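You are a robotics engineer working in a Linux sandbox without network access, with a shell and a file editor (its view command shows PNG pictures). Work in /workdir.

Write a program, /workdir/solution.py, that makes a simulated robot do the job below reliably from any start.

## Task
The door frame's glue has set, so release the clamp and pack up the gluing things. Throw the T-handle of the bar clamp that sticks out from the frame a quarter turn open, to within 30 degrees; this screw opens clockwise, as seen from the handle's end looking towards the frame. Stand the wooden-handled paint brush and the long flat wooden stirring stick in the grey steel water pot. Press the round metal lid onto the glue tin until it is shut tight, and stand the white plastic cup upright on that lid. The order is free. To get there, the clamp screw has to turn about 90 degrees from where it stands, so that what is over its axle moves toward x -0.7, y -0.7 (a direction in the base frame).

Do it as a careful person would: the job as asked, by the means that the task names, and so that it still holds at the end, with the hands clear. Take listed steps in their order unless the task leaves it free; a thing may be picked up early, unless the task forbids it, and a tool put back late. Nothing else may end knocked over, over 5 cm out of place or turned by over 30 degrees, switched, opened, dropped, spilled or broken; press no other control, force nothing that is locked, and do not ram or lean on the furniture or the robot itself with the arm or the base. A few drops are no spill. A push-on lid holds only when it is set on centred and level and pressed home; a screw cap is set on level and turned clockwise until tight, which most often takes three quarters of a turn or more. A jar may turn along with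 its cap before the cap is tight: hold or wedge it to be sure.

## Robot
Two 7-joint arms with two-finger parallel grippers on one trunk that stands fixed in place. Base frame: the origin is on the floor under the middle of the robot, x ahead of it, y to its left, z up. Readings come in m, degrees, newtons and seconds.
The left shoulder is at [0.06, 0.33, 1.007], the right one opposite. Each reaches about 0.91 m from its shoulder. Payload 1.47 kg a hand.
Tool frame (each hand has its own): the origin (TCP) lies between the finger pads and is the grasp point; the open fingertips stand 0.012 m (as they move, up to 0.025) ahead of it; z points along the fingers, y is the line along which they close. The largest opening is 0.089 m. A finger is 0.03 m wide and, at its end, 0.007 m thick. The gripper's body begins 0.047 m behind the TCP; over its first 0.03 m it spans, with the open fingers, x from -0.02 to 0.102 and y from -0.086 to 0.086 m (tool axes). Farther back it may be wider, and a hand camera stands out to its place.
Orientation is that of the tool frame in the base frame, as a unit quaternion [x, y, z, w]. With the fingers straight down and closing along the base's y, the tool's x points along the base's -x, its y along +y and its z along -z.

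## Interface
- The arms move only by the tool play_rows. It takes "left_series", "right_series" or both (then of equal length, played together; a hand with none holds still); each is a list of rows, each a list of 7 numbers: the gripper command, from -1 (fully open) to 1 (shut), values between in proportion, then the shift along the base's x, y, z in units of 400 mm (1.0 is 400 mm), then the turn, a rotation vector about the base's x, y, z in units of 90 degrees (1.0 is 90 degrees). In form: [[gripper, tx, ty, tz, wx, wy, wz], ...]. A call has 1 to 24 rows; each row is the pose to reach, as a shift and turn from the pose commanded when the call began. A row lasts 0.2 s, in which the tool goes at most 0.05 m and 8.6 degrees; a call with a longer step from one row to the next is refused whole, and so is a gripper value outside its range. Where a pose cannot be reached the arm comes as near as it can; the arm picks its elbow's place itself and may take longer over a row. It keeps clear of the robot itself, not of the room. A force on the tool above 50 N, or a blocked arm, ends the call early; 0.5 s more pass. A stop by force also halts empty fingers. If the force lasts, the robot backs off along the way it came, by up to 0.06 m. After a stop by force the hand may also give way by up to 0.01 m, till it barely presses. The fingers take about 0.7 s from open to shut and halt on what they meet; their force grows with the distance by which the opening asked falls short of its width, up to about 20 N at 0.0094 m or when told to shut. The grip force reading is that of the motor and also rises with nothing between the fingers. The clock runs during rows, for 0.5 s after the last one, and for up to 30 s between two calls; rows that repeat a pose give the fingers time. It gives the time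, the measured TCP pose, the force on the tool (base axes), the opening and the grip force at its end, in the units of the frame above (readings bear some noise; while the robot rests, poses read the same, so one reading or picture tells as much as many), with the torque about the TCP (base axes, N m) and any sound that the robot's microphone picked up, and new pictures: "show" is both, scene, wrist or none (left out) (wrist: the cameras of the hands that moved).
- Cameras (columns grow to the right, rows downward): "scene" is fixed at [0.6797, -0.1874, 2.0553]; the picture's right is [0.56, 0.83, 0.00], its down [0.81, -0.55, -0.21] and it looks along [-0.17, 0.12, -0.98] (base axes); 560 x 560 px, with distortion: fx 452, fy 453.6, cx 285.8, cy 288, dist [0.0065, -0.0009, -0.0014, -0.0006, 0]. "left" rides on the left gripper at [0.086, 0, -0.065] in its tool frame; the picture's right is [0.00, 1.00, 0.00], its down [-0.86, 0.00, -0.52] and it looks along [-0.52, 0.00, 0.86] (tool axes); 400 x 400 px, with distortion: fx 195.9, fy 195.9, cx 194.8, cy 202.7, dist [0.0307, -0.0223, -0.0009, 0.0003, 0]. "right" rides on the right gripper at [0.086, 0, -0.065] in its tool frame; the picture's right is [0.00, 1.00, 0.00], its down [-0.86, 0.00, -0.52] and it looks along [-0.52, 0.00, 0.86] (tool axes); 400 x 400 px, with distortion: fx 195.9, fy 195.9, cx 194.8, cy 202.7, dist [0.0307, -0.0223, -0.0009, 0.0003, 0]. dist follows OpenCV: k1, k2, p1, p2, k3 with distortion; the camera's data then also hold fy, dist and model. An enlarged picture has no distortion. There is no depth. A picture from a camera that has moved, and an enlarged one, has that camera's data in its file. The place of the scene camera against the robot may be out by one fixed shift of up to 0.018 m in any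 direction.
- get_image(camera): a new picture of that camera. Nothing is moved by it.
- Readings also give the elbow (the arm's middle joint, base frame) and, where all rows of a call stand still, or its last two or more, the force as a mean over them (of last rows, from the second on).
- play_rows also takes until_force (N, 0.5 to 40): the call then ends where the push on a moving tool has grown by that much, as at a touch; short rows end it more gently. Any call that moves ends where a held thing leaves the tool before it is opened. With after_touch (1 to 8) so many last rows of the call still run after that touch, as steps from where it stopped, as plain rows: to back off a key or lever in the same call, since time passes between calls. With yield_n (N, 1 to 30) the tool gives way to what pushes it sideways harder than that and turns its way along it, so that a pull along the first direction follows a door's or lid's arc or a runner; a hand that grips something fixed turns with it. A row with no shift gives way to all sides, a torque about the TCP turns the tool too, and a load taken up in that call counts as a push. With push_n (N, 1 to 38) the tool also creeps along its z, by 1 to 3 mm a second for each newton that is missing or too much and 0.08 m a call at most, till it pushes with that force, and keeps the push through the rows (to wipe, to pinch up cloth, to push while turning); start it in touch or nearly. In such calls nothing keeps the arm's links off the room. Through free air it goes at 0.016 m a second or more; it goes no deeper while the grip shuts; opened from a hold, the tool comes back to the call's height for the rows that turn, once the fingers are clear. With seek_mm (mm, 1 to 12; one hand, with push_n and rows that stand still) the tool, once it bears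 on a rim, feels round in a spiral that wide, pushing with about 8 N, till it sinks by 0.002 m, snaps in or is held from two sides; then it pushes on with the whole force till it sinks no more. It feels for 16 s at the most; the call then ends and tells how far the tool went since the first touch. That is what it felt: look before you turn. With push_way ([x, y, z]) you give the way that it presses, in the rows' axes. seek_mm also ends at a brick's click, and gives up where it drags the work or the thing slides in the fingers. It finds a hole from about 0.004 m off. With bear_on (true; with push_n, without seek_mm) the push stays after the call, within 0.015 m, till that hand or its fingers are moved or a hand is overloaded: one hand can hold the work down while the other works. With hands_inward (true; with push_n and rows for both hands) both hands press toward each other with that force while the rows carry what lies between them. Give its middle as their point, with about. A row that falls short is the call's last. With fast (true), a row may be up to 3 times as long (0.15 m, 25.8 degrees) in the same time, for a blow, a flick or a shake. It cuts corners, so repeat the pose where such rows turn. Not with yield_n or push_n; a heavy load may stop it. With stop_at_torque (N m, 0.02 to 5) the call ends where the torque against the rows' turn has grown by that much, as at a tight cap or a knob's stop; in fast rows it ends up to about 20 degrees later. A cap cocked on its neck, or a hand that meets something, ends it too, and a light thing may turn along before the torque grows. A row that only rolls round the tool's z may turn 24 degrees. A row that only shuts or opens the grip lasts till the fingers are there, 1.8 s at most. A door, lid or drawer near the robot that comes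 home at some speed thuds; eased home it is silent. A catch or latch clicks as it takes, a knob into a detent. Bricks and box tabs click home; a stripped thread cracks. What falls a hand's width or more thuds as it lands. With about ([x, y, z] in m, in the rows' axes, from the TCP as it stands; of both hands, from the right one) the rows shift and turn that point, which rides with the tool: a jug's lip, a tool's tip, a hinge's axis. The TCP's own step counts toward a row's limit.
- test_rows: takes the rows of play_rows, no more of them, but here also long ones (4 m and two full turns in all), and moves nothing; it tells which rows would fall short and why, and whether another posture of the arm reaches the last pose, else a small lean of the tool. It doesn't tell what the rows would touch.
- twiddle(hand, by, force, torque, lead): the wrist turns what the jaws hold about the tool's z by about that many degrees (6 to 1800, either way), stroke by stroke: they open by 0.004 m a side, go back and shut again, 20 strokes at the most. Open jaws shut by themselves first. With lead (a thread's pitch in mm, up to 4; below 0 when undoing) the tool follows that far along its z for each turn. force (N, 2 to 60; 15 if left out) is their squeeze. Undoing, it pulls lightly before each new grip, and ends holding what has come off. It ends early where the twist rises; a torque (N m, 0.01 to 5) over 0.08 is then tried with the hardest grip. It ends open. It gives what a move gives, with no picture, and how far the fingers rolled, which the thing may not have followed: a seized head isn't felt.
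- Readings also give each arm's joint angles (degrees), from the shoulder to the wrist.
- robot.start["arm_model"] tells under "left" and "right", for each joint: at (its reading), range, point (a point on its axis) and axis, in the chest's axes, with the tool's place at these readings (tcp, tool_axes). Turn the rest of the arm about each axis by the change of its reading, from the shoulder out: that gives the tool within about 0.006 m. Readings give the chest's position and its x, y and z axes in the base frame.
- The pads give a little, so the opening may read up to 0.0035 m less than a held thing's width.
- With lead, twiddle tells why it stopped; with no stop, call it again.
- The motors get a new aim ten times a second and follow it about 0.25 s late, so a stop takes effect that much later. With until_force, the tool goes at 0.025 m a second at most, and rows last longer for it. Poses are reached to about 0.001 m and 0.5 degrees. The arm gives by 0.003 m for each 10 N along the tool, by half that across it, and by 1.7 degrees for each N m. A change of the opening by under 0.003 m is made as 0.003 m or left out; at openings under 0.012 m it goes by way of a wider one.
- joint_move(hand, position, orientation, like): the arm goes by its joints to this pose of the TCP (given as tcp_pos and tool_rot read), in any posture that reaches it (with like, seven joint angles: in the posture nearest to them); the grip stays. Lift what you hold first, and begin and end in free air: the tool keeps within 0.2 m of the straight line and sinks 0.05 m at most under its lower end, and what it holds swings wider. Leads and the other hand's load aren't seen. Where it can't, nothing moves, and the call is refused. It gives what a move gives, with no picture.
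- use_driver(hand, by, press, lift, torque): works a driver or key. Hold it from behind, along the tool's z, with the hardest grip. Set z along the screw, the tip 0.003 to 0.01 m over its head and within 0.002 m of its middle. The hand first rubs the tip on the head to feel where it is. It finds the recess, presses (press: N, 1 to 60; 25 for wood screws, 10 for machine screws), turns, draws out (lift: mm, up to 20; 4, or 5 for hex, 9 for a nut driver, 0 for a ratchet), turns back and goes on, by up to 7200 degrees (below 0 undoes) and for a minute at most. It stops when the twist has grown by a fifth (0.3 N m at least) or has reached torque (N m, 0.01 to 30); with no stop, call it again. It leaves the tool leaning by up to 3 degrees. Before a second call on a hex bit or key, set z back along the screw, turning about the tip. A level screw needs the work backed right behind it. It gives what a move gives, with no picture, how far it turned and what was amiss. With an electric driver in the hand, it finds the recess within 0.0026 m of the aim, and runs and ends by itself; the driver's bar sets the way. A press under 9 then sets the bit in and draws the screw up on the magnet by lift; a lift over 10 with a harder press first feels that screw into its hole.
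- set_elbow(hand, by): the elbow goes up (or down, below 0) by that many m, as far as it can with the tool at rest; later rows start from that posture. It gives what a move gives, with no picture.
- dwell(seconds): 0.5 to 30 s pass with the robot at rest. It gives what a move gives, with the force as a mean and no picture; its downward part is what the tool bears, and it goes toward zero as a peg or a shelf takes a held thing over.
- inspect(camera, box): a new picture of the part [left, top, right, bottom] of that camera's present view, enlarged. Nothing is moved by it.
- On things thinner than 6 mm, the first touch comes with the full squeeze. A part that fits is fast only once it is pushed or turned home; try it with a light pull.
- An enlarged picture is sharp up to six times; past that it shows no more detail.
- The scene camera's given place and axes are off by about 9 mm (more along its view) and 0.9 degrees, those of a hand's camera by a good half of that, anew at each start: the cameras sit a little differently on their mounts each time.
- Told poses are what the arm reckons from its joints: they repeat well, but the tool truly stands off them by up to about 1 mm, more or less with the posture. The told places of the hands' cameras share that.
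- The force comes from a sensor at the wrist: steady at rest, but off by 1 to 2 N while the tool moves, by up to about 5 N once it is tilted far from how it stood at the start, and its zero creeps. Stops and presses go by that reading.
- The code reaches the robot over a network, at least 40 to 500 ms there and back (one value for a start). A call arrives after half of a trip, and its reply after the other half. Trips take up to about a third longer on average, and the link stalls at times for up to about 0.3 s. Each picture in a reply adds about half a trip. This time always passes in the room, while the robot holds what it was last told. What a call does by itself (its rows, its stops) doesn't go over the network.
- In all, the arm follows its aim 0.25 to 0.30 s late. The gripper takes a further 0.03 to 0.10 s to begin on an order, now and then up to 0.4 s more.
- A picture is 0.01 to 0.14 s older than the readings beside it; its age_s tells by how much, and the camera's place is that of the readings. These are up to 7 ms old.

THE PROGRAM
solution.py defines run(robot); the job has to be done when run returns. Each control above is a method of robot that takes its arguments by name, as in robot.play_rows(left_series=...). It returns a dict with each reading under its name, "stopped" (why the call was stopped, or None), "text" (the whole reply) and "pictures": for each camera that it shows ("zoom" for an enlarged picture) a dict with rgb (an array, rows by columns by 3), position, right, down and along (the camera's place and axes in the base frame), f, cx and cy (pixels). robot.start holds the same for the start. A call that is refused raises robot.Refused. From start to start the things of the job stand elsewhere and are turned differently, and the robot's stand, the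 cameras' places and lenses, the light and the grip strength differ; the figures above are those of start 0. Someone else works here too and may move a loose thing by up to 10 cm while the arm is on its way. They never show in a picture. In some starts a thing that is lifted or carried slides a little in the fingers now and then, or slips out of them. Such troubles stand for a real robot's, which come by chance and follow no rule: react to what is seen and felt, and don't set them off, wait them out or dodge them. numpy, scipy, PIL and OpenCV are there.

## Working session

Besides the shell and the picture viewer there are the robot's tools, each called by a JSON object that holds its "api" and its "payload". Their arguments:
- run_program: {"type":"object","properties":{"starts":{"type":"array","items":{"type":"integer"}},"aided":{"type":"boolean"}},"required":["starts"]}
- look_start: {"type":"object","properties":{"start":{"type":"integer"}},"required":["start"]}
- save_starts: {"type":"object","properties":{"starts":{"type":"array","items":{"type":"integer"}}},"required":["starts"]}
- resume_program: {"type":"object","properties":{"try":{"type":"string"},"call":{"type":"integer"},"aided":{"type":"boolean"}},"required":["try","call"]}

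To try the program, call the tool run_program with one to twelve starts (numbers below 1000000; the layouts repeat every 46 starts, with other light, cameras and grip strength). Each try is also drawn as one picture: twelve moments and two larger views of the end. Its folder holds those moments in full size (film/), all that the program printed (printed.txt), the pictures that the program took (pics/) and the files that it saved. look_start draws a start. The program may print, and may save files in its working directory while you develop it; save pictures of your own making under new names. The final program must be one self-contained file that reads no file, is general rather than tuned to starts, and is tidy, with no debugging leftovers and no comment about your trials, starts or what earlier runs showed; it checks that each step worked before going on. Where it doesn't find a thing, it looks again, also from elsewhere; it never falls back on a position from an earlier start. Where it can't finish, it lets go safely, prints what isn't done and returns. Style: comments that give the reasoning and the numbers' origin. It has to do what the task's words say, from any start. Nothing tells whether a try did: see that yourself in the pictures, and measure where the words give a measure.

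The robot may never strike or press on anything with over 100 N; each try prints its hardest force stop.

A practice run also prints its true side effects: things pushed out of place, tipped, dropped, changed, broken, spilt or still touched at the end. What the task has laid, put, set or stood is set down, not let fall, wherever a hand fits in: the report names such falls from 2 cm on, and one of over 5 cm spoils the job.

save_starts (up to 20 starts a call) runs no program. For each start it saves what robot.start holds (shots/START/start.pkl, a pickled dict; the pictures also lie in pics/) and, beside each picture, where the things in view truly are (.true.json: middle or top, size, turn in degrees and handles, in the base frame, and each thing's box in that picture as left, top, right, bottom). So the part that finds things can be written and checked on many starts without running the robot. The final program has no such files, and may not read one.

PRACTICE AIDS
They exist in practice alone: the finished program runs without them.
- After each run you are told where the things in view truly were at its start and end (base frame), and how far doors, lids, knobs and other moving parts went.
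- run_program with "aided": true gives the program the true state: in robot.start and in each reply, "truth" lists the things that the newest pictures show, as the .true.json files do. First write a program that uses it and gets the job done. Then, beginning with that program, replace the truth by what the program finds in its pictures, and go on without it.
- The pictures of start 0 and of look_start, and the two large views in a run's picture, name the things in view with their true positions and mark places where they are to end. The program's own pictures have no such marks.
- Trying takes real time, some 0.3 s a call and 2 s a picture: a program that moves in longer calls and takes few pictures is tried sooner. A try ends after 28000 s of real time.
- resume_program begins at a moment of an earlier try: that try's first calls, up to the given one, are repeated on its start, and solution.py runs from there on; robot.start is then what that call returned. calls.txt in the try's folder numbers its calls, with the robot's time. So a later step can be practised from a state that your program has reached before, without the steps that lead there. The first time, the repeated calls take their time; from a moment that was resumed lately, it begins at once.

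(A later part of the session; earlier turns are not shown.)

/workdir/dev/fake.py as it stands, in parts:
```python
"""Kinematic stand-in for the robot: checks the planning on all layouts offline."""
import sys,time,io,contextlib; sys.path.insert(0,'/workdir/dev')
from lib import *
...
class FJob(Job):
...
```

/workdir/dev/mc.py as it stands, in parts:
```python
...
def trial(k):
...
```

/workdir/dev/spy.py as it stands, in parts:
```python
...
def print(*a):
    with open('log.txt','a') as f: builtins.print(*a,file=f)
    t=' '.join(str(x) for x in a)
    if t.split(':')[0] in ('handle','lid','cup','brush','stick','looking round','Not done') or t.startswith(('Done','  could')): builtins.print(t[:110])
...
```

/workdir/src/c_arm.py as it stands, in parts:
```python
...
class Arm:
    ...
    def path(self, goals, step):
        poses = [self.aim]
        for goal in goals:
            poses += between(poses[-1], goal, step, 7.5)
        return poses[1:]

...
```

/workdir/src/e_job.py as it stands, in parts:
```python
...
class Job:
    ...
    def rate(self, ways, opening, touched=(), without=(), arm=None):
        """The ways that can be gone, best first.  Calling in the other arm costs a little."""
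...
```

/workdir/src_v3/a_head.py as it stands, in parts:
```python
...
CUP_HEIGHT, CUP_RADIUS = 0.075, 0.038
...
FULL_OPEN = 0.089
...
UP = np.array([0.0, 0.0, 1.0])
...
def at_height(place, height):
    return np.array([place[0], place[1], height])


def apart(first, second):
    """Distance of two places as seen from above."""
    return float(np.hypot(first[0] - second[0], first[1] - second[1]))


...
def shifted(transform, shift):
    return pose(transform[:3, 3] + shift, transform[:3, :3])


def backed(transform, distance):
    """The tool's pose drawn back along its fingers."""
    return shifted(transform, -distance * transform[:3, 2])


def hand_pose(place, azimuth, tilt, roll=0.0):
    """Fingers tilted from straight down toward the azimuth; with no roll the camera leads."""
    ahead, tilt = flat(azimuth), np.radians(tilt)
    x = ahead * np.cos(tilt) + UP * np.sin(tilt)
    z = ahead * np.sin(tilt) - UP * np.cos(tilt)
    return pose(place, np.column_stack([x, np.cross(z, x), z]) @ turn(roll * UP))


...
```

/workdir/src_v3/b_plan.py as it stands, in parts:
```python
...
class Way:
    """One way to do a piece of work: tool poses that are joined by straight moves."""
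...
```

View /workdir/viz/a.png

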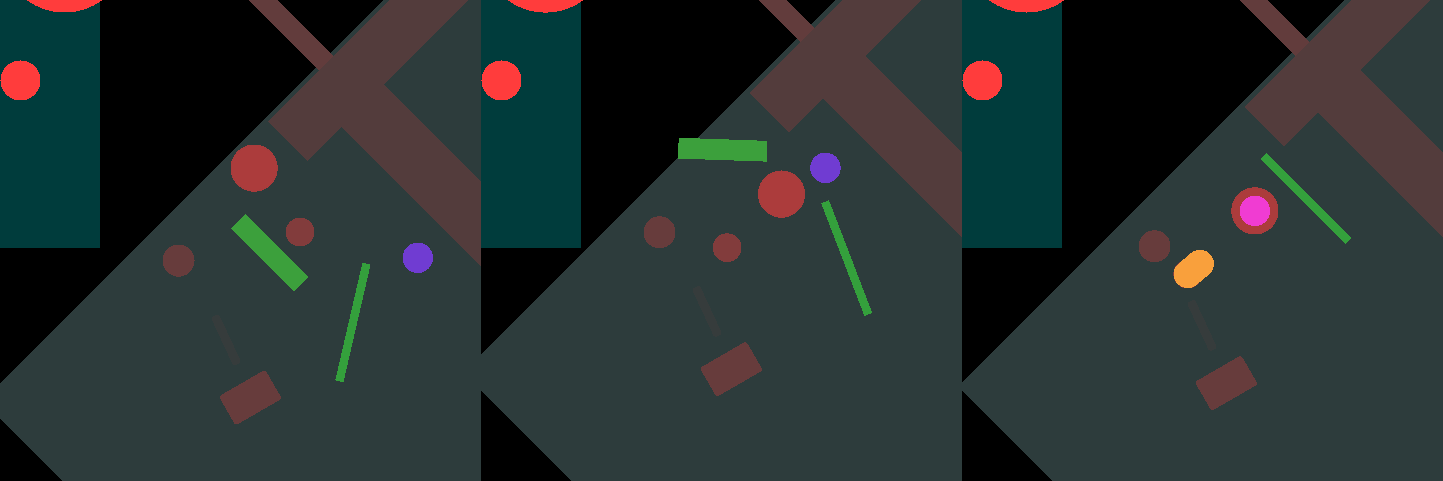

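```bash
cd /workdir/dev; cat > /tmp/t2.py <<'E'
import sys; sys.path.insert(0,'/workdir/dev')
import mc; from mc import *
J=[]
_i=FJob.__init__
def init(s,r): _i(s,r); J.append(s)
FJob.__init__=init
for k in (5,32):
    trial(k); j=J[-1]; cup=j.things['cup']
    for back in (0.13,0.09):
      def make_way(cup, azimuth, tilt, swing,roll):
            grasp = hand_pose(cup.place - 0.006 * UP, azimuth, tilt,roll)
            placed = hand_pose(j.things["lid"].place + (CUP_HEIGHT - 0.006) * UP, azimuth + swing, tilt,roll)
            over, lifted = shifted(placed, 0.025 * UP), shifted(grasp, 0.03 * UP)
            share = 1.0 - 0.2 / max(apart(cup.place, placed[:3, 3]), 0.2)
            high = shifted(grasp, at_height(share * (placed - grasp)[:3, 3], over[2, 3] - grasp[2, 3]))
            return Way([backed(grasp, back), backed(grasp, 0.07), grasp, lifted, high, over, placed,
                        backed(placed, 0.08), shifted(backed(placed, 0.1), 0.03 * UP)],0,note=(azimuth,tilt,swing,roll))
      ways=[make_way(cup,*c) for c in product(range(-90,91,10),(10,20,28,35,45,55,62,70,78,85),range(-90,91,45),(0,180))]
      r=j.rate(ways,FULL_OPEN,('cup',)); print(k,back,len(r),[(w.arm.side[0],w.note,round(float(w.cost),1)) for w in r[:6]])
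      r=j.rate([replace(w,poses=w.poses[:3]) for w in ways if w.note[2]==0],FULL_OPEN,('cup',)); print('   grasp only',len(r),[(w.arm.side[0],w.note,round(float(w.cost),1)) for w in r[:6]])
E
python3 /tmp/t2.py | cut -c1-300
```

```text
5 0.13 0 []
   grasp only 0 []
5 0.09 0 []
   grasp only 0 []
32 0.13 0 []
   grasp only 9 [('r', (-10, 10, 0, 0), 3.1), ('r', (0, 10, 0, 0), 3.1), ('r', (0, 10, 0, 0), 3.1), ('r', (0, 10, 0, 0), 3.1), ('r', (10, 10, 0, 0), 3.7), ('r', (60, 10, 0, 0), 4.4)]
32 0.09 0 []
   grasp only 15 [('r', (-10, 10, 0, 0), 3.0), ('r', (0, 10, 0, 0), 3.0), ('r', (0, 10, 0, 0), 3.0), ('r', (0, 10, 0, 0), 3.0), ('r', (10, 10, 0, 0), 3.7), ('r', (10, 10, 0, 0), 3.7)]
```

```bash
cd /workdir; ls; wc -l src/*.py; cat dev/build.py; cat src/a_head.py
```

```text
dev
pics
runs
shots
solution.py
src
src_v1
src_v2
src_v3
start0
viz
  145 src/a_head.py
  209 src/b_plan.py
  123 src/c_arm.py
  266 src/d1_see.py
  242 src/d2_eyes.py
  732 src/e_job.py
 1717 total
import sys,glob
# usage: build.py [extra dev files...]  -> solution.py
parts=sorted(glob.glob('/workdir/src/*.py'))
only=[a[1:] for a in sys.argv[1:] if a.startswith('+')]
if only: parts=[p for p in parts if p.split('/')[-1][0] in only[0]]
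parts+=[a for a in sys.argv[1:] if not a.startswith('+')]
open('/workdir/solution.py','w').write(''.join(open(p).read() for p in parts))
"""Release the bar clamp and pack up the gluing things.

The job is done in this order: clamp, lid, cup, brush, stick.  Brush and stick come last because
they stand tall in the pot and would be in the way of the other work.

Each step looks for its things, plans with a model of the arms and the room, looks again from
close by just before it touches anything, and checks the outcome.  A step that goes wrong is
begun again from a fresh look.  Lengths are in metres, angles in degrees, forces in newtons.
"""
from dataclasses import dataclass, field, replace
from functools import lru_cache
from itertools import product

import cv2
import numpy as np
from scipy.optimize import least_squares
from scipy.spatial.transform import Rotation

# Sizes of the workplace and its things, measured in rectified pictures and by touch.
BENCH = 0.800           # height of the bench top
FRAME = 0.843           # height of the door frame's upper face
STILE_WIDTH = 0.139     # the frame's member that lies along the bench's edge
BENCH_MARGIN = 0.012    # by this much the bench reaches past the stile
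AXLE = 0.824            # height of the clamp screw
BAR_HALF, BAR_RADIUS = 0.077, 0.0065        # the T-handle's cross bar
TIN_TOP, TIN_RADIUS = 0.938, 0.059
LID_THICK, LID_RADIUS = 0.007, 0.055
LID_SHUT = TIN_TOP + 0.004                  # the lid's upper face when it is pressed home
CUP_HEIGHT, CUP_RADIUS = 0.075, 0.038
POT_TOP, POT_FLOOR, POT_RADIUS = 0.895, 0.805, 0.036

# The gripper.  Its fingers swing on links, so the tips advance as they shut.
FULL_OPEN = 0.089
TIP_BY_OPENING = ([0.0, 0.02, 0.03, 0.045, 0.06, 0.07, 0.08, 0.089],
                  [0.0242, 0.0253, 0.025, 0.0238, 0.0211, 0.0189, 0.0158, 0.0124])
FINGER_HALF = 0.015     # half a finger's width
CAMERA_PLACE = np.array([0.086, 0.0, -0.065])       # in the tool frame
CAMERA_LEAN = 31.2      # the hand camera looks this far off the tool's z, toward the fingers

UP = np.array([0.0, 0.0, 1.0])


class Trouble(Exception):
    """Something did not go as planned; the step has to begin again from a new look."""


class NoRoute(Trouble):
    """The arm cannot get there.  Nothing has touched anything."""


# ---------------------------------------------------------------------------------- geometry

def unit(vector):
    return vector / np.linalg.norm(vector, axis=-1, keepdims=True)


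def flat(azimuth):
    """The level unit vector that points at this azimuth."""
    return np.array([np.cos(np.radians(azimuth)), np.sin(np.radians(azimuth)), 0.0])


def bearing(vector):
    return float(np.degrees(np.arctan2(vector[1], vector[0])))


def wrap(angle):
    return (angle + 180.0) % 360.0 - 180.0


def at_height(place, height):
    return np.array([place[0], place[1], height])


def apart(first, second):
    """Distance of two places as seen from above."""
    return float(np.hypot(first[0] - second[0], first[1] - second[1]))


def turn(rotation_vector):
    return Rotation.from_rotvec(rotation_vector, degrees=True).as_matrix()


def pose(place, axes):
    """A 4 x 4 transform; stacks of places and axes give a stack of them."""
    result = np.zeros(np.shape(place)[:-1] + (4, 4))
    result[..., :3, :3], result[..., :3, 3], result[..., 3, 3] = axes, place, 1.0
    return result


def apply(transform, points):
    """Carry points (n x 3) by a transform, or by each of a stack of transforms."""
    return points @ np.swapaxes(transform[..., :3, :3], -1, -2) + transform[..., None, :3, 3]


def shifted(transform, shift):
    return pose(transform[:3, 3] + shift, transform[:3, :3])


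def backed(transform, distance):
    """The tool's pose drawn back along its fingers."""
    return shifted(transform, -distance * transform[:3, 2])


def hand_pose(place, azimuth, tilt, roll=0.0):
    """Fingers tilted from straight down toward the azimuth; with no roll the camera leads."""
    ahead, tilt = flat(azimuth), np.radians(tilt)
    x = ahead * np.cos(tilt) + UP * np.sin(tilt)
    z = ahead * np.sin(tilt) - UP * np.cos(tilt)
    return pose(place, np.column_stack([x, np.cross(z, x), z]) @ turn(roll * UP))


def tip_ahead(opening):
    return float(np.interp(opening, *TIP_BY_OPENING))


def between(start, end, step, angle):
    """Evenly spaced poses from start (left out) to end; both may be stacks of poses."""
    shift = end[..., :3, 3] - start[..., :3, 3]
    swing = Rotation.from_matrix(end[..., :3, :3] @ np.swapaxes(start[..., :3, :3], -1, -2))
    swing = swing.as_rotvec(degrees=True)
    count = max(np.linalg.norm(shift, axis=-1).max() / step,
                np.linalg.norm(swing, axis=-1).max() / angle)
    shares = np.linspace(0.0, 1.0, int(count) + 2)[1:]
    return [pose(start[..., :3, 3] + share * shift, turn(share * swing) @ start[..., :3, :3])
            for share in shares]


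@dataclass
class Thing:
    """Where a thing was last seen: the middle of its upper face, and the way that it points."""
    place: np.ndarray
    azimuth: float = 0.0

    @property
    def along(self):
        return flat(self.azimuth)

    @property
    def across(self):
        """The level direction to its left."""
        return flat(self.azimuth + 90.0)

    @property
    def pose(self):
        return pose(self.place, turn(self.azimuth * UP))
```

```bash
cd /workdir; cat src/b_plan.py src/c_arm.py
```

```text
# ------------------------------------------------------------------------- models for planning

@dataclass
class Solid:
    """An upright prism from the floor to its top; in plan, a rectangle grown by a radius."""
    centre: np.ndarray
    top: float
    radius: float = 0.0
    azimuth: float = 0.0
    halves: tuple = (0.0, 0.0)

    def distance(self, points):
        x, y = points[..., 0] - self.centre[0], points[..., 1] - self.centre[1]
        cos, sin, _ = flat(self.azimuth)
        along = np.maximum(np.abs(x * cos + y * sin) - self.halves[0], 0.0)
        across = np.maximum(np.abs(y * cos - x * sin) - self.halves[1], 0.0)
        side = np.maximum(np.hypot(along, across) - self.radius, 0.0)
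        return np.hypot(side, np.maximum(points[..., 2] - self.top, 0.0))


NO_LOAD = np.zeros((0, 4))
LINK_RADII = [0.07, 0.06, 0.06, 0.06, 0.06, 0.05, 0.05]
# Balls (x, y, z, radius in the tool frame) that cover the gripper's body, camera and flange.
HAND_BALLS = np.array([
    [0, 0, -0.067, 0.022], [0, 0.03, -0.067, 0.022], [0, -0.03, -0.067, 0.022],
    [0, 0.02, -0.115, 0.038], [0, -0.02, -0.115, 0.038], [-0.03, 0, -0.1, 0.032],
    [0.085, 0, -0.076, 0.028], [0.055, 0, -0.1, 0.028],
    [0, 0, -0.165, 0.042], [0, 0, -0.21, 0.042], [0, 0, -0.25, 0.048]])


def finger_balls(opening):
    """Balls that cover both fingers, from the tips back to the knuckles."""
    tip, pad = tip_ahead(opening), opening / 2
    one = np.array([[0.009, pad + 0.004, tip - 0.006, 0.007], [-0.009, pad + 0.004, tip - 0.006, 0.007],
                    [0, pad + 0.006, tip - 0.025, 0.015], [0, pad + 0.018, tip - 0.048, 0.017],
                    [0, 0.041 + 0.32 * opening, -0.047, 0.018]])
    return np.vstack([one, one * [1, -1, 1, 1]])


class Chain:
    """One arm's kinematics, from the model that the robot tells.  Works on stacks of postures."""
    LEVER = 0.25        # a turn of the tool weighs as much as its shift at about the hand's length

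    def __init__(self, start, side):
        model = start["arm_model"][side]
        chest = pose(np.array(start["chest position"]), np.array(start["chest axes"]).T)
        self.told_at = np.array(model["at"])
        self.low, self.high = np.array(model["range"]).T
        self.points = apply(chest, np.array(model["point"]))
        self.axes = unit(np.array(model["axis"]) @ chest[:3, :3].T)
        self.tool = chest @ pose(np.array(model["tcp"]), np.array(model["tool_axes"]).T)
        self.shoulder = self.points[0]

    def forward(self, posture):
        """The tool's pose, and each joint's place and axis."""
        change = np.radians(posture - self.told_at)[..., None, None]
        axes, shift = np.eye(3) + 0 * change[..., 0, :, :], 0 * posture[..., :3]
        joint_places, joint_axes = [], []
        for joint, (point, axis) in enumerate(zip(self.points, self.axes)):
            joint_places.append(axes @ point + shift)
            joint_axes.append(axes @ axis)
            cross, angle = np.cross(np.eye(3), axis), change[..., joint, :, :]
            axes = axes @ (np.eye(3) + np.sin(angle) * cross + (1 - np.cos(angle)) * (cross @ cross))
            shift = joint_places[-1] - axes @ point
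        return pose(shift, axes) @ self.tool, np.stack(joint_places, -2), np.stack(joint_axes, -2)

    def solve(self, posture, goal, rounds, pull):
        """Damped least squares toward the goal poses; gives the postures and what they miss by.

        Like the robot's own controller it takes the least joint motion, with a pull that
        untwists the upper arm (third joint) and so keeps the elbow up.
        """
        for count in range(rounds + 1):
            tool, places, axes = self.forward(posture)
            swing = Rotation.from_matrix(goal[:, :3, :3] @ np.swapaxes(tool[:, :3, :3], 1, 2))
            miss = np.hstack([goal[:, :3, 3] - tool[:, :3, 3], self.LEVER * swing.as_rotvec()])
            if count == rounds:
                return posture, np.linalg.norm(miss, axis=1)
            rates = np.concatenate([np.cross(axes, tool[:, None, :3, 3] - places), self.LEVER * axes], 2)
            wish = np.zeros_like(posture)
            wish[:, 2] = -pull * np.radians(posture[:, 2]) * (count < rounds - 2)
            miss -= np.einsum("nj,njk->nk", wish, rates)
            normal = np.swapaxes(rates, 1, 2) @ rates + 1e-4 * np.eye(6)
            step = np.degrees(wish + (rates @ np.linalg.solve(normal, miss[..., None]))[..., 0])
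            posture = posture + step / np.maximum(np.abs(step).max(1, keepdims=True) / 25.0, 1.0)

    def postures_for(self, goals):
        """Elbow-up postures that reach the poses, with the index of the pose that each is for."""
        wrists = np.array([[0, 70], [0, -50], [90, 70], [-90, 70], [175, 70]])      # joints 5 and 6
        index = np.repeat(np.arange(len(goals)), len(wrists))
        goals = goals[index]
        outward = goals[:, :3, 3] - self.LEVER * goals[:, :3, 2] - self.shoulder
        seeds = np.tile([0.0, 10.0, 0.0, 70.0, 0.0, 0.0, 0.0], (len(goals), 1))
        seeds[:, 0] = np.degrees(np.arctan2(outward[:, 1], outward[:, 0])) * self.axes[0, 2]
        seeds[:, 4:6] = np.tile(wrists, (len(goals) // len(wrists), 1))
        postures, miss = self.solve(seeds, goals, 24, 0.3)
        postures = wrap(postures)
        good = np.flatnonzero((miss < 0.001) & (self.leeway(postures) > 5.0))
        # Several seeds end in the same posture: keep one of each.
        kinds = np.column_stack([index[good], np.round(postures[good] / 20.0)])
        good = good[np.unique(kinds, axis=0, return_index=True)[1]]
        return postures[good], index[good]

    def leeway(self, posture):
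        """Degrees to the nearest joint limit.  The elbow is straight at 23; 33 counts as a limit."""
        margin = np.minimum(posture - self.low, self.high - posture).min(-1)
        return np.minimum(margin, posture[..., 3] - 33.0)

    def balls(self, posture, opening, load=NO_LOAD):
        """Centres and radii of balls that cover elbow, forearm, wrist, hand, fingers and load."""
        tool, places, axes = self.forward(posture)
        elbow, wrist, roll = places[..., 3:4, :], places[..., 5:6, :], axes[..., 4:5, :]
        forearm = unit(roll * np.sum(roll * (elbow - wrist), -1, keepdims=True))
        balls = np.vstack([HAND_BALLS, finger_balls(opening), load])
        centres = [elbow, wrist + forearm * np.array([[0.08], [0.16], [0.24], [0.31]]),
                   wrist + axes[..., 5:6, :] * np.array([[0.04], [-0.04]]), apply(tool, balls[:, :3])]
        return np.concatenate(centres, -2), np.concatenate([LINK_RADII, balls[:, 3]])

    def clearance(self, posture, solids, opening, load=NO_LOAD, touched=()):
        """The narrowest gap between the moving arm and the room, or its own trunk and upper arm.

        Fingers and load may meet the solids that are named as touched.
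        """
        centres, radii = self.balls(posture, opening, load)
        elbow, hand, fingers = centres[..., :1, :], len(LINK_RADII), len(LINK_RADII) + len(HAND_BALLS)
        gap = np.full(posture.shape[:-1], 1.0)
        for name, solid in solids.items():
            end = fingers if name in touched else None
            gap = np.minimum(gap, (solid.distance(centres[..., :end, :]) - radii[:end]).min(-1))
        trunk = Solid(self.shoulder, self.shoulder[2], 0.01)
        gap = np.minimum(gap, (trunk.distance(centres[..., 1:, :]) - radii[1:]).min(-1) - 0.075)
        for share in (0.35, 0.7, 1.0):
            middle = self.shoulder + share * (elbow - self.shoulder)
            own = np.linalg.norm(centres[..., hand:, :] - middle, axis=-1) - radii[hand:]
            gap = np.minimum(gap, own.min(-1) - 0.08)
        return gap


@dataclass
class Way:
    """One way to do a piece of work: tool poses that are joined by straight moves."""
    poses: list
    cost: float = 0.0
    load: np.ndarray = field(default_factory=lambda: NO_LOAD)     # balls in the tool frame
    note: object = None             # whatever the step needs to know about this way
    arm: object = None              # filled in by the planner, like the posture at the first pose
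    posture: np.ndarray = None


def rate_ways(arm, ways, solids, opening, touched=(), posture=None):
    """The ways that this arm can go, cheapest first; each pays for tight gaps and joint limits.

    All ways have the same number of poses and the same load.  With a posture given they all begin
    from it, else from any posture that reaches their first pose.
    """
    chain, paths = arm.chain, np.array([way.poses for way in ways])
    if posture is None:
        starts, index = chain.postures_for(paths[:, 0])
    else:
        starts, index = np.tile(posture, (len(ways), 1)), np.arange(len(ways))
    now, gap, leeway = starts, np.ones(len(starts)), np.full(len(starts), 90.0)
    haste = np.zeros(len(starts))
    path = [paths[:, 0]]
    for leg in range(1, paths.shape[1]):
        path += between(paths[:, leg - 1], paths[:, leg], 0.03, 12.0)
    for goals in path:
        if not len(index):
            return []
        new, miss = chain.solve(now, goals[index], 3, 0.02)
        haste = np.maximum(haste, np.abs(new - now).max(1))
        leeway = np.minimum(leeway, chain.leeway(new))
        gap = np.minimum(gap, chain.clearance(new, solids, opening, ways[0].load, touched))
        # A joint that has to swing over 30 degrees in one short step is at a singular posture.
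        good = (miss < 0.002) & (leeway > 5.0) & (gap > 0.003) & (haste < 30.0)
        starts, index, now = starts[good], index[good], new[good]
        gap, leeway, haste = gap[good], leeway[good], haste[good]
    costs = (4.0 * np.maximum(1 - gap / 0.04, 0) ** 2 + 3.0 * np.maximum(1 - leeway / 35.0, 0) ** 2
             + np.maximum(haste / 15.0 - 1, 0) + np.abs(starts - arm.posture).sum(1) / 600.0)
    rated = [replace(ways[i], cost=ways[i].cost + cost, arm=arm, posture=start)
             for i, cost, start in zip(index, costs, starts)]
    return sorted(rated, key=lambda way: way.cost)


def joint_route(arm, goal, solids):
    """Postures that lead to the goal on straight joint moves, well clear of the room.

    The direct move is tried first, then detours with the shoulder, elbow and wrist bent otherwise.
    """
    chain, start, chance = arm.chain, arm.posture, np.random.default_rng(0)
    ends = chain.clearance(np.array([start, goal]), solids, arm.opening, arm.load)
    shares = np.linspace(0.0, 1.0, 13)[1:, None]
    for spread, count in ((0.0, 1), (0.5, 60), (1.0, 120), (1.6, 200)):
        bend = spread * (chance.normal(size=(count, 2, 7)) * [15, 15, 0, 20, 15, 25, 15] + [0, -20, 0, 0, 0, 0, 0])
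        along = np.sort(chance.uniform(-0.3, 1.3, size=(count, 2, 1)).clip(0, 1), axis=1)
        vias = (start + along * (goal - start) + bend).clip(chain.low + 8, chain.high - 25)
        routes = np.concatenate([np.tile(start, (count, 1, 1)), vias, np.tile(goal, (count, 1, 1))], 1)
        if not spread:
            routes = np.array([[start, (2 * start + goal) / 3, (start + 2 * goal) / 3, goal]])
        samples = (routes[:, :-1, None] + shares * np.diff(routes, axis=1)[:, :, None]).reshape(count, -1, 7)
        # 4 cm are asked for; near its ends a route need only be as clear as the ends themselves.
        off = [np.abs(samples - end).max(-1) for end in (start, goal)]
        asked = np.minimum(0.04, np.minimum(*(gap - 0.003 + 0.001 * far for gap, far in zip(ends, off))))
        clear = (chain.clearance(samples, solids, arm.opening, arm.load) >= asked).all(1)
        if clear.any():
            lengths = np.linalg.norm(np.diff(routes[clear], axis=1), axis=2).sum(1)
            return list(routes[clear][lengths.argmin(), 1:]) if spread else [goal]
    return None


# ------------------------------------------------------------------------------ moving an arm

class Arm:
    """One arm: its newest readings, and moves that raise Trouble unless they go as told."""

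    def __init__(self, robot, side):
        self.robot, self.side, self.chain = robot, side, Chain(robot.start, side)
        self.read(robot.start)
        self.aim, self.opening = self.pose, FULL_OPEN      # what was last commanded
        self.load = NO_LOAD
        self.taken = None       # while it carries something: the way to put that back
        self.parked = False

    def read(self, reply):
        def reading(name):
            return np.array(reply[f"{self.side}_{name}"])
        self.pose = pose(reading("tcp_pos"), Rotation.from_quat(reading("tool_rot")).as_matrix())
        self.posture, self.force = reading("joint angles"), reading("ft_force")
        self.width, self.text = float(reading("gripper_width")), reply["text"]

    @property
    def place(self):
        return self.pose[:3, 3]

    def holds(self):
        """Whether something keeps the fingers from shutting as told; empty ones get there to 0.3 mm."""
        return self.width > self.opening + 0.0012

    def rows(self, poses):
        """Poses as the robot's rows: shifts in units of 0.4 m and turns in units of 90 degrees."""
        poses = np.array(poses)
        shifts = (poses[:, :3, 3] - self.aim[:3, 3]) / 0.4
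        turns = Rotation.from_matrix(poses[:, :3, :3] @ self.aim[:3, :3].T).as_rotvec(degrees=True) / 90
        grip = np.full(len(poses), 1.0 - 2.0 * self.opening / FULL_OPEN)
        return {f"{self.side}_series": np.column_stack([grip, shifts, turns]).tolist()}

    def play(self, poses, retries=3, **options):
        """Play the poses, 24 to a call.  Tells whether a touch that was asked for ended them."""
        self.parked = False
        for first in range(0, len(poses), 24):
            chunk = poses[first:first + 24]
            try:
                reply = self.robot.play_rows(**self.rows(chunk), **options)
            except self.robot.Refused as refusal:
                raise Trouble(f"{self.side} arm: {refusal}") from None
            self.read(reply)
            stopped = reply["stopped"] or ("a pose was out of reach" if "out of reach" in self.text else "")
            self.aim = self.pose if stopped else chunk[-1]      # the robot goes on from where it got
            if "as much as was asked" in stopped:
                return True
            if "left the tool" in stopped and not self.taken and retries:
                # Fingertips that rest on a thing can pass for a grip; nothing has been lost.
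                nearest = first + np.argmin([np.abs(each - self.pose).sum() for each in chunk])
                return self.play(self.path([poses[nearest]], 0.02) + poses[nearest + 1:], retries - 1, **options)
            if stopped:
                raise Trouble(f"{self.side} arm: {stopped}")
        return False

    def path(self, goals, step):
        poses = [self.aim]
        for goal in goals:
            poses += between(poses[-1], goal, step, 7.5)
        return poses[1:]

    def can_go(self, goals):
        """The robot's own word on whether it reaches these poses, one after the other."""
        self.aim = self.pose
        try:
            return not goals or "fall short" not in self.robot.test_rows(**self.rows(goals))["text"]
        except self.robot.Refused:
            return False

    def move(self, *goals, step=0.04):
        """Straight moves through free air.  There the reading is the truer place to start from."""
        self.aim = self.pose
        self.play(self.path(goals, step) + [goals[-1]])

    def push(self, *goals, step=0.005):
        """Slow moves in contact, where the arm gives and its aim lies beyond the reading."""
        self.play(self.path(goals, step) + [goals[-1]] * 2)

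    def feel(self, goal, force, step=0.004):
        """Creep toward the goal; tells whether the tool met something on the way."""
        self.aim = self.pose
        return self.play(self.path([goal], step), until_force=force)

    def grip(self, opening):
        """Set the fingers; the second row gives them time to settle."""
        self.opening = opening
        self.play([self.aim] * 2)

    def swing(self, posture, goal):
        """A joint move to the posture.  It is cut into pieces, so that it follows the planned line."""
        pieces = int(np.abs(posture - self.posture)[:6].max() / 65.0) + 1
        for like in np.linspace(self.posture, posture, pieces + 1)[1:]:
            line = list(self.chain.forward(np.linspace(self.posture, like, 13)[1:])[0])
            if goal is not None and np.allclose(like, posture):
                line[-1] = goal
            try:
                reply = self.robot.joint_move(
                    hand=self.side, position=line[-1][:3, 3].tolist(), like=like.tolist(),
                    orientation=Rotation.from_matrix(line[-1][:3, :3]).as_quat().tolist())
            except self.robot.Refused as refusal:
                # The joint move has limits of its own; the tool can still be led along the same line.
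                if not self.can_go(line):
                    raise NoRoute(f"{self.side} arm: {refusal}") from None
                self.move(*line)
                continue
            self.read(reply)
            self.aim, self.parked = self.pose, False
            if reply["stopped"]:
                raise Trouble(f"{self.side} arm: {reply['stopped']}")

    def travel(self, posture, solids, goal=None):
        """Go to the posture (and exactly to the tool pose, if one is given) around the solids."""
        route = joint_route(self, posture, solids)
        if route is None:
            raise NoRoute(f"no clear route for the {self.side} arm")
        for via in route[:-1]:
            self.swing(via, None)
        self.swing(posture, goal)
```

```bash
cd /workdir; cat src/d1_see.py
```

```text
# ------------------------------------------------------------------- finding shapes in pictures

# Pictures are read as three logarithmic tones: lightness, red over green, and green over blue.
# Steps in these do not change with a camera's brightness or colour cast.  Each kind of edge is
# the weights that make a clear step from outside to inside count 1; EITHER ignores the sign.
LIGHTER, DARKER, WOOD, ORANGE, EITHER = range(5)
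KINDS = np.array([[5, 0, 0], [-5, 0, 0], [2, 5, 4], [0, 10, 1], [4, 10, 8]], np.float32)


def strength(kind, step):
    return np.sqrt(step ** 2 @ KINDS[kind] ** 2) if kind == EITHER else step @ KINDS[kind]


def edge(kind, corners, spacing, radius=0.0, half_height=0.0):
    """Pieces of an edge through the corners (x, y, z), which has the inside on its left.

    A rounded edge is given by its axis and radius, an upright side by its middle and half height.
    Each row holds a piece's place, direction, kind, radius and half height.
    """
    corners = np.array(corners, float)
    run = np.concatenate([[0.0], np.cumsum(np.linalg.norm(np.diff(corners, axis=0), axis=1))])
    cuts = np.linspace(0.0, run[-1], max(round(run[-1] / spacing), 1) + 1)
    ends = np.column_stack([np.interp(cuts, run, column) for column in corners.T])
    return np.hstack([(ends[1:] + ends[:-1]) / 2, unit(np.diff(ends, axis=0)),
                      np.tile([kind, radius, half_height], (len(ends) - 1, 1))])


def ring(kind, radius, count=48):
    return edge(kind, [radius * flat(azimuth) for azimuth in range(0, 361, 2)], 2 * np.pi * radius / count)


def mirrored(*edges):
    """The edges together with their mirror images in the thing's long axis."""
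    half = np.vstack(edges)
    return np.vstack([half, half * [1, -1, 1, -1, 1, -1, 1, 1, 1]])


@dataclass
class Shape:
    """A thing's outline in its own frame, as pieces of edges."""
    pieces: np.ndarray
    cell: float             # of the grid on which it is searched for
    symmetry: float         # it looks the same after a turn by this angle; 0 for a round thing
    sure: float             # a fit in which this share of the outline is seen is the thing
    shade: tuple = ()       # two radii, and the limits of how much lighter it is at the first
    shown: float = 0.6      # with less than this share in view, the hidden rest counts against it

    @property
    def kinds(self):
        return self.pieces[:, 6].astype(int)

    @property
    def extent(self):
        return np.hypot(self.pieces[:, 0], self.pieces[:, 1]).max() + self.pieces[:, 7].max()

    def seen_from(self, eye):
        """The points of the outline as it appears from there, and their outward normals."""
        points, tangents, (radius, half_height) = self.pieces[:, :3], self.pieces[:, 3:6], self.pieces[:, 7:].T
        normals = unit(np.cross(tangents, eye - points))
        return points + radius[:, None] * normals + np.outer(half_height * np.sign(normals[:, 2]), UP), normals


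SHAPES = {
    # The frame's origin is the stile's outer corner; the rail joins 0.12 to 0.26 along it.
    "frame": Shape(np.vstack([edge(ORANGE, [(*corner, -0.0215) for corner in corners], 0.02, 0.0, 0.0215) for corners in (
        [(0.5, 0), (0, 0)], [(0, 0), (0, -0.06)], [(0.12, -0.16), (0.12, -0.45)],
        [(0.26, -0.45), (0.26, -0.15)], [(0.28, -STILE_WIDTH), (0.5, -STILE_WIDTH)])]), 0.008, 360, 0.4),
    # The handle's origin is its hub: cross bar, its end, hub, the hub's two faces, screw.
    "handle": Shape(mirrored(
        edge(EITHER, [(0, 0.016, 0), (0, 0.073, 0)], 0.005, BAR_RADIUS),
        edge(EITHER, [(0, 0.073, 0), (0, 0.016, 0)], 0.005, BAR_RADIUS),
        edge(EITHER, [(0.004, BAR_HALF, 0), (-0.004, BAR_HALF, 0)], 0.002, 0.0, 0.004),
        edge(EITHER, [(0.018, 0, 0), (0.009, 0, 0)], 0.004, 0.011),
        edge(EITHER, [(-0.009, 0, 0), (-0.018, 0, 0)], 0.004, 0.011),
        edge(EITHER, [(-0.018, 0.007, 0), (-0.018, 0, 0)], 0.003, 0.0, 0.009),
        edge(EITHER, [(0.068, 0, 0), (0.024, 0, 0)], 0.008, 0.0055)), 0.0025, 360, 0.6),
    # Round things differ in the size of their rims, and in how light they are inside.
    "lid": Shape(np.vstack([ring(EITHER, LID_RADIUS), ring(DARKER, 0.045)]), 0.002, 0, 0.55, (0.03, 0.05, -0.4, 0.5)),
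    "tin": Shape(np.vstack([ring(DARKER, 0.048), ring(LIGHTER, 0.0595, 24)]), 0.002, 0, 0.55, (0.035, 0.05, -9, -0.3)),
    "cup": Shape(np.vstack([ring(DARKER, 0.0373), ring(LIGHTER, 0.039)]), 0.002, 0, 0.52, (0.036, 0.065, -0.05, 9)),
    "pot": Shape(ring(DARKER, 0.0347), 0.0015, 0, 0.7, (0.028, 0.055, -9, 0.1)),
    # The brush: handle, the ferrule's two ends and its side, bristles.
    "brush": Shape(mirrored(
        edge(WOOD, [(x, y, -0.0085) for x, y in (
            (0.015, 0.0185), (0.003, 0.0168), (-0.012, 0.0113), (-0.022, 0.0066), (-0.032, 0.0045), (-0.042, 0.005),
            (-0.057, 0.0073), (-0.08, 0.0098), (-0.094, 0.009), (-0.105, 0.0055), (-0.109, 0.0))], 0.006, 0.006),
        edge(ORANGE, [(0.015, 0, -0.001), (0.015, 0.02, -0.001)], 0.006),
        edge(DARKER, [(0.052, 0.022, -0.001), (0.052, 0, -0.001)], 0.006),
        edge(EITHER, [(0.052, 0.0195, -0.0085), (0.016, 0.0195, -0.0085)], 0.009, 0.006),
        edge(DARKER, [(0.106, 0.0215, -0.0085), (0.056, 0.021, -0.0085)], 0.01, 0.005)), 0.003, 360, 0.55),
    # The stick tapers to a point.
    "stick": Shape(mirrored(
        edge(WOOD, [(0.149, 0.001, -0.004), (0.144, 0.005, -0.004), (0.112, 0.0092, -0.004)], 0.005, 0.0, 0.004),
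        edge(WOOD, [(0.112, 0.0092, -0.004), (-0.147, 0.0104, -0.004)], 0.009, 0.0, 0.004),
        edge(WOOD, [(-0.15, 0.006, -0.004), (-0.15, 0, -0.004)], 0.002, 0.0, 0.004)), 0.003, 180, 0.7)}


def twist(amounts):
    """The pose that is a shift (m) and a turn (radians) away."""
    return pose(amounts[:3], Rotation.from_rotvec(amounts[3:]).as_matrix())


def onto(eye, point, height):
    """Where the line of sight through the point is at this height."""
    return eye + (point - eye) * (height - eye[..., 2:]) / (point - eye)[..., 2:]


def level_grid(centre, offsets):
    """Points on a level square around the centre: x grows with the columns, y with the rows."""
    return centre + np.stack(np.meshgrid(offsets, offsets, 0.0), -1)[:, :, 0]


class Picture:
    """A picture with its camera, set right by what is known of the mount's error."""

    def __init__(self, camera, data, mount, balls=NO_LOAD):
        self.camera, self.told = camera, pose(data["position"], np.column_stack([data["right"], data["down"], data["along"]]))
        self.balls = balls
        self.set_right(mount)
        self.focus, self.middle = np.array([data["f"], data.get("fy", data["f"])]), np.array([data["cx"], data["cy"]])
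        self.distortion, self.size = data.get("dist", np.zeros(5)), len(data["rgb"])
        # The 10 keep the grain of dark parts from passing for colour.
        red, green, blue = np.log(data["rgb"].astype(np.float32) + 10).transpose(2, 0, 1)
        self.tones = np.dstack([(red + green + blue) / 3, red - green, green - blue])
        # What the robot's own parts (balls in the base frame) hide is unknown.
        pixels = np.stack(np.meshgrid(*[np.arange(self.size)] * 2), -1)
        rays = unit(np.dstack([(pixels - self.middle) / self.focus, np.ones(pixels.shape[:2])]))
        for centre, radius in zip((balls[:, :3] - self.eye) @ self.pose[:3, :3], balls[:, 3]):
            if np.linalg.norm(centre) > 1.5 * radius:
                self.tones[rays @ centre > np.sqrt(centre @ centre - radius ** 2)] = np.nan

    def set_right(self, mount):
        self.pose = self.told @ twist(mount)
        self.eye = self.pose[:3, 3]

    def project(self, points):
        local = (points - self.eye) @ self.pose[:3, :3]
        x, y = np.moveaxis(local[..., :2] / np.maximum(local[..., 2:], 1e-3), -1, 0).clip(-1.6, 1.6)
        (k1, k2, p1, p2, k3), square = self.distortion, x * x + y * y
        grow = 1 + square * (k1 + square * (k2 + square * k3))
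        bent = np.stack([x * grow + 2 * p1 * x * y + p2 * (square + 2 * x * x),
                         y * grow + 2 * p2 * x * y + p1 * (square + 2 * y * y)], -1)
        return bent * self.focus + self.middle

    def pixel_at(self, point):
        """The size of a pixel there."""
        return max((point - self.eye) @ self.pose[:3, 2], 0.05) / self.focus[0]

    def tones_at(self, points):
        """The tones at a two-dimensional array of points; NaN where they are out of view."""
        return cv2.remap(self.tones, self.project(points).astype(np.float32), None, cv2.INTER_LINEAR,
                         borderValue=(np.nan,) * 3)

    def plan(self, centre, cells, cell):
        """The level plane around the centre as a map, so many cells each way."""
        tones = self.tones_at(level_grid(centre, (np.arange(-2 * cells, 2 * cells + 2) - 0.5) * cell / 2))
        return cv2.resize(tones, None, fx=0.5, fy=0.5, interpolation=cv2.INTER_AREA)

    def search(self, shape, centre, reach, azimuths, count, allowed=None):
        """The likeliest places for the shape to lie, within reach of the centre and at its height.

        allowed(places) tells where it can be at all.  Of equal places the more central one wins.
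        """
        cells, margin = int(reach / shape.cell), int(shape.extent / shape.cell) + 2
        plan = self.plan(centre, cells + margin, shape.cell)
        slope_y, slope_x = (2 * slope for slope in np.gradient(plan, axis=(0, 1)))

        @lru_cache(None)
        def edges(kind, azimuth):
            """How much each cell looks like an edge that faces that way; one out of view is a third."""
            cos, sin, _ = flat(azimuth).astype(np.float32)
            clear = (strength(kind, -slope_x * cos - slope_y * sin)
                     - 0.7 * np.abs(strength(kind, slope_x * sin - slope_y * cos))).clip(0, 1)
            clear = np.nan_to_num(clear, nan=0.3).astype(np.float32)
            return (clear + cv2.dilate(clear, np.ones((3, 3)))) / 2

        size = 2 * cells + 1
        scores = np.zeros((len(azimuths), size, size), np.float32)
        for score, azimuth in zip(scores, azimuths):
            axes = turn(azimuth * UP)
            points, normals = (each @ axes.T for each in shape.seen_from((self.eye - centre) @ axes))
            points = onto(self.eye - centre, points, 0.0)
            for kind, (x, y, _), normal in zip(shape.kinds, np.round(points / shape.cell).astype(int) + margin, normals):
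                x, y = np.clip([x, y], 0, 2 * margin)
                score += edges(kind, 15 * round(bearing(normal) / 15))[y:y + size, x:x + size]
        places, found = level_grid(centre, np.arange(-cells, cells + 1) * shape.cell), []
        best = scores.max(0) * (1 - 0.1 * np.linalg.norm(places - centre, axis=-1))
        if allowed:
            best *= allowed(places)
        while len(found) < count and best.max() > 0:
            y, x = np.unravel_index(best.argmax(), best.shape)
            found.append(Thing(places[y, x], azimuths[scores[:, y, x].argmax()]))
            cv2.circle(best, (int(x), int(y)), int(0.3 * margin) + 1, 0, -1)
        return found

    def fit(self, shape, guess, freedom, reach):
        """Move the shape from the guess onto the picture's edges, which are sought within reach.

        Each row of freedom is a likely error of the guess, as a twist in the shape's frame.
        Returns the pose, and the share of the outline that is seen there.
        """
        amounts, pixel = np.zeros(len(freedom)), max(self.pixel_at(guess[:3, 3]), 0.0005)
        fine = max(pixel, 0.0008)       # the outlines are no truer than this
        for reach in (max(reach, 3 * fine), 3 * fine):
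            placed = guess @ twist(amounts @ freedom)
            points, normals = shape.seen_from(apply(np.linalg.inv(placed), self.eye[None])[0])
            offsets = np.arange(-int(4 * reach / pixel) - 4, int(4 * reach / pixel) + 5) * pixel / 4
            lines = points[:, None] + offsets[:, None] * normals[:, None]
            tones = np.mean([self.tones_at(apply(placed, lines + aside * fine * shape.pieces[:, None, 3:6]))
                             for aside in (-2, -1, 0, 1, 2)], 0)
            steps = np.array([strength(kind, line[:-8] - line[8:]) for kind, line in zip(shape.kinds, tones)])
            known = np.isfinite(steps)
            steps, offsets = np.nan_to_num(steps), offsets[4:-4]
            # The logarithm would shift an edge toward its dark side, so it is undone to place it.
            plain = steps * np.nan_to_num(np.exp((tones[:, :-8, 0] + tones[:, 8:, 0]) / 2))
            peaks = steps.clip(0, 1) * (plain >= cv2.dilate(plain, np.ones((1, 9))))
            peaks[:, [0, -1]] = 0
            # Each piece is drawn to the peaks in a window that narrows as the pieces come to agree.
            rates, before = np.hstack([normals, np.cross(points, normals)]) @ freedom.T, amounts
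            for window in np.geomspace(reach / 2, 0.7 * fine, 12):
                misses = offsets - (rates @ (amounts - before))[:, None]
                pulls = peaks ** 2 * np.exp(-0.5 * (misses / window) ** 2)
                trust = 1 / (pulls.sum(1) + 0.2) / window ** 2
                amounts = amounts + np.linalg.solve(
                    rates.T * (trust * pulls.sum(1)) @ rates + np.eye(len(amounts)),
                    rates.T @ (trust * (pulls * misses).sum(1)) - amounts)
        seen = (peaks * np.exp(-0.5 * (misses / fine) ** 4)).max(1)
        in_view = (known | (np.abs(misses) > fine)).all(1)
        return guess @ twist(amounts @ freedom), seen[in_view].sum() / max(in_view.sum(), shape.shown * len(seen))

    def fit_lying(self, shape, thing, lie=np.eye(4)):
        """Fit a thing that lies at a known height; the camera may be a little nearer or farther.

        A thing that does not rest on its usual face has the pose lie in its usual frame.
        """
        sight = (thing.place - self.eye) @ thing.pose[:3, :3]
        freedom = np.diag([0.01, 0.01, 0.0, 0.0, 0.0, 0.05 * bool(shape.symmetry)])
        freedom[2, :3] = 0.003 * unit(sight) + 0.015 * sight
        freedom = (freedom.reshape(-1, 3) @ lie[:3, :3]).reshape(-1, 6)
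        placed, score = self.fit(shape, thing.pose @ lie, freedom, 2.5 * shape.cell)
        placed = placed @ np.linalg.inv(lie)
        if shape.shade:
            circle = np.array([flat(azimuth) for azimuth in range(0, 360, 10)])
            inner, outer = self.tones_at(apply(placed, np.multiply.outer(shape.shade[:2], circle)))[..., 0]
            lighter = (inner - outer)[np.isfinite(inner - outer)]
            score *= len(lighter) > 0 and shape.shade[2] < np.median(lighter) < shape.shade[3]
        azimuth = thing.azimuth + wrap(bearing(placed[:3, 0]) - thing.azimuth)
        return Thing(onto(self.eye, placed[:3, 3], thing.place[2]), azimuth), score

    def fit_stick(self, shape, thing):
        """The stick's long sides fit anywhere along it, so its ends are sought in the tones on its line.

        Either end may be the pointed one, and it may have rolled onto an edge.
        """
        def rolled(angle):      # about its middle, which is then 10 mm over the bench and not 4
            return pose(0.002 * UP, turn([angle, 0, 0])) @ pose(0.004 * UP, np.eye(3)) if angle else np.eye(4)
        thing, runs = self.fit_lying(shape, thing)[0], np.arange(-0.3, 0.3, 0.002)
        line = thing.place + np.outer(runs, thing.along)
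        left, middle, right = self.tones_at(np.array([line + aside * thing.across for aside in (0.02, 0.0, -0.02)]))
        wood = np.nan_to_num(strength(WOOD, middle - (left + right) / 2).clip(0, 1) - 0.5)
        covered = np.convolve(wood, np.ones(round(shape.extent / 0.001)), "same")
        place = line[np.argmax(covered - 20 * np.abs(runs))]        # with both ends hidden it stays put
        return max((self.fit_lying(shape, Thing(place, thing.azimuth + flip), rolled(angle))
                    for angle, flip in product((0, 60, -60, 90, -90, 120, -120), (0, 180))), key=lambda fit: fit[1])
```

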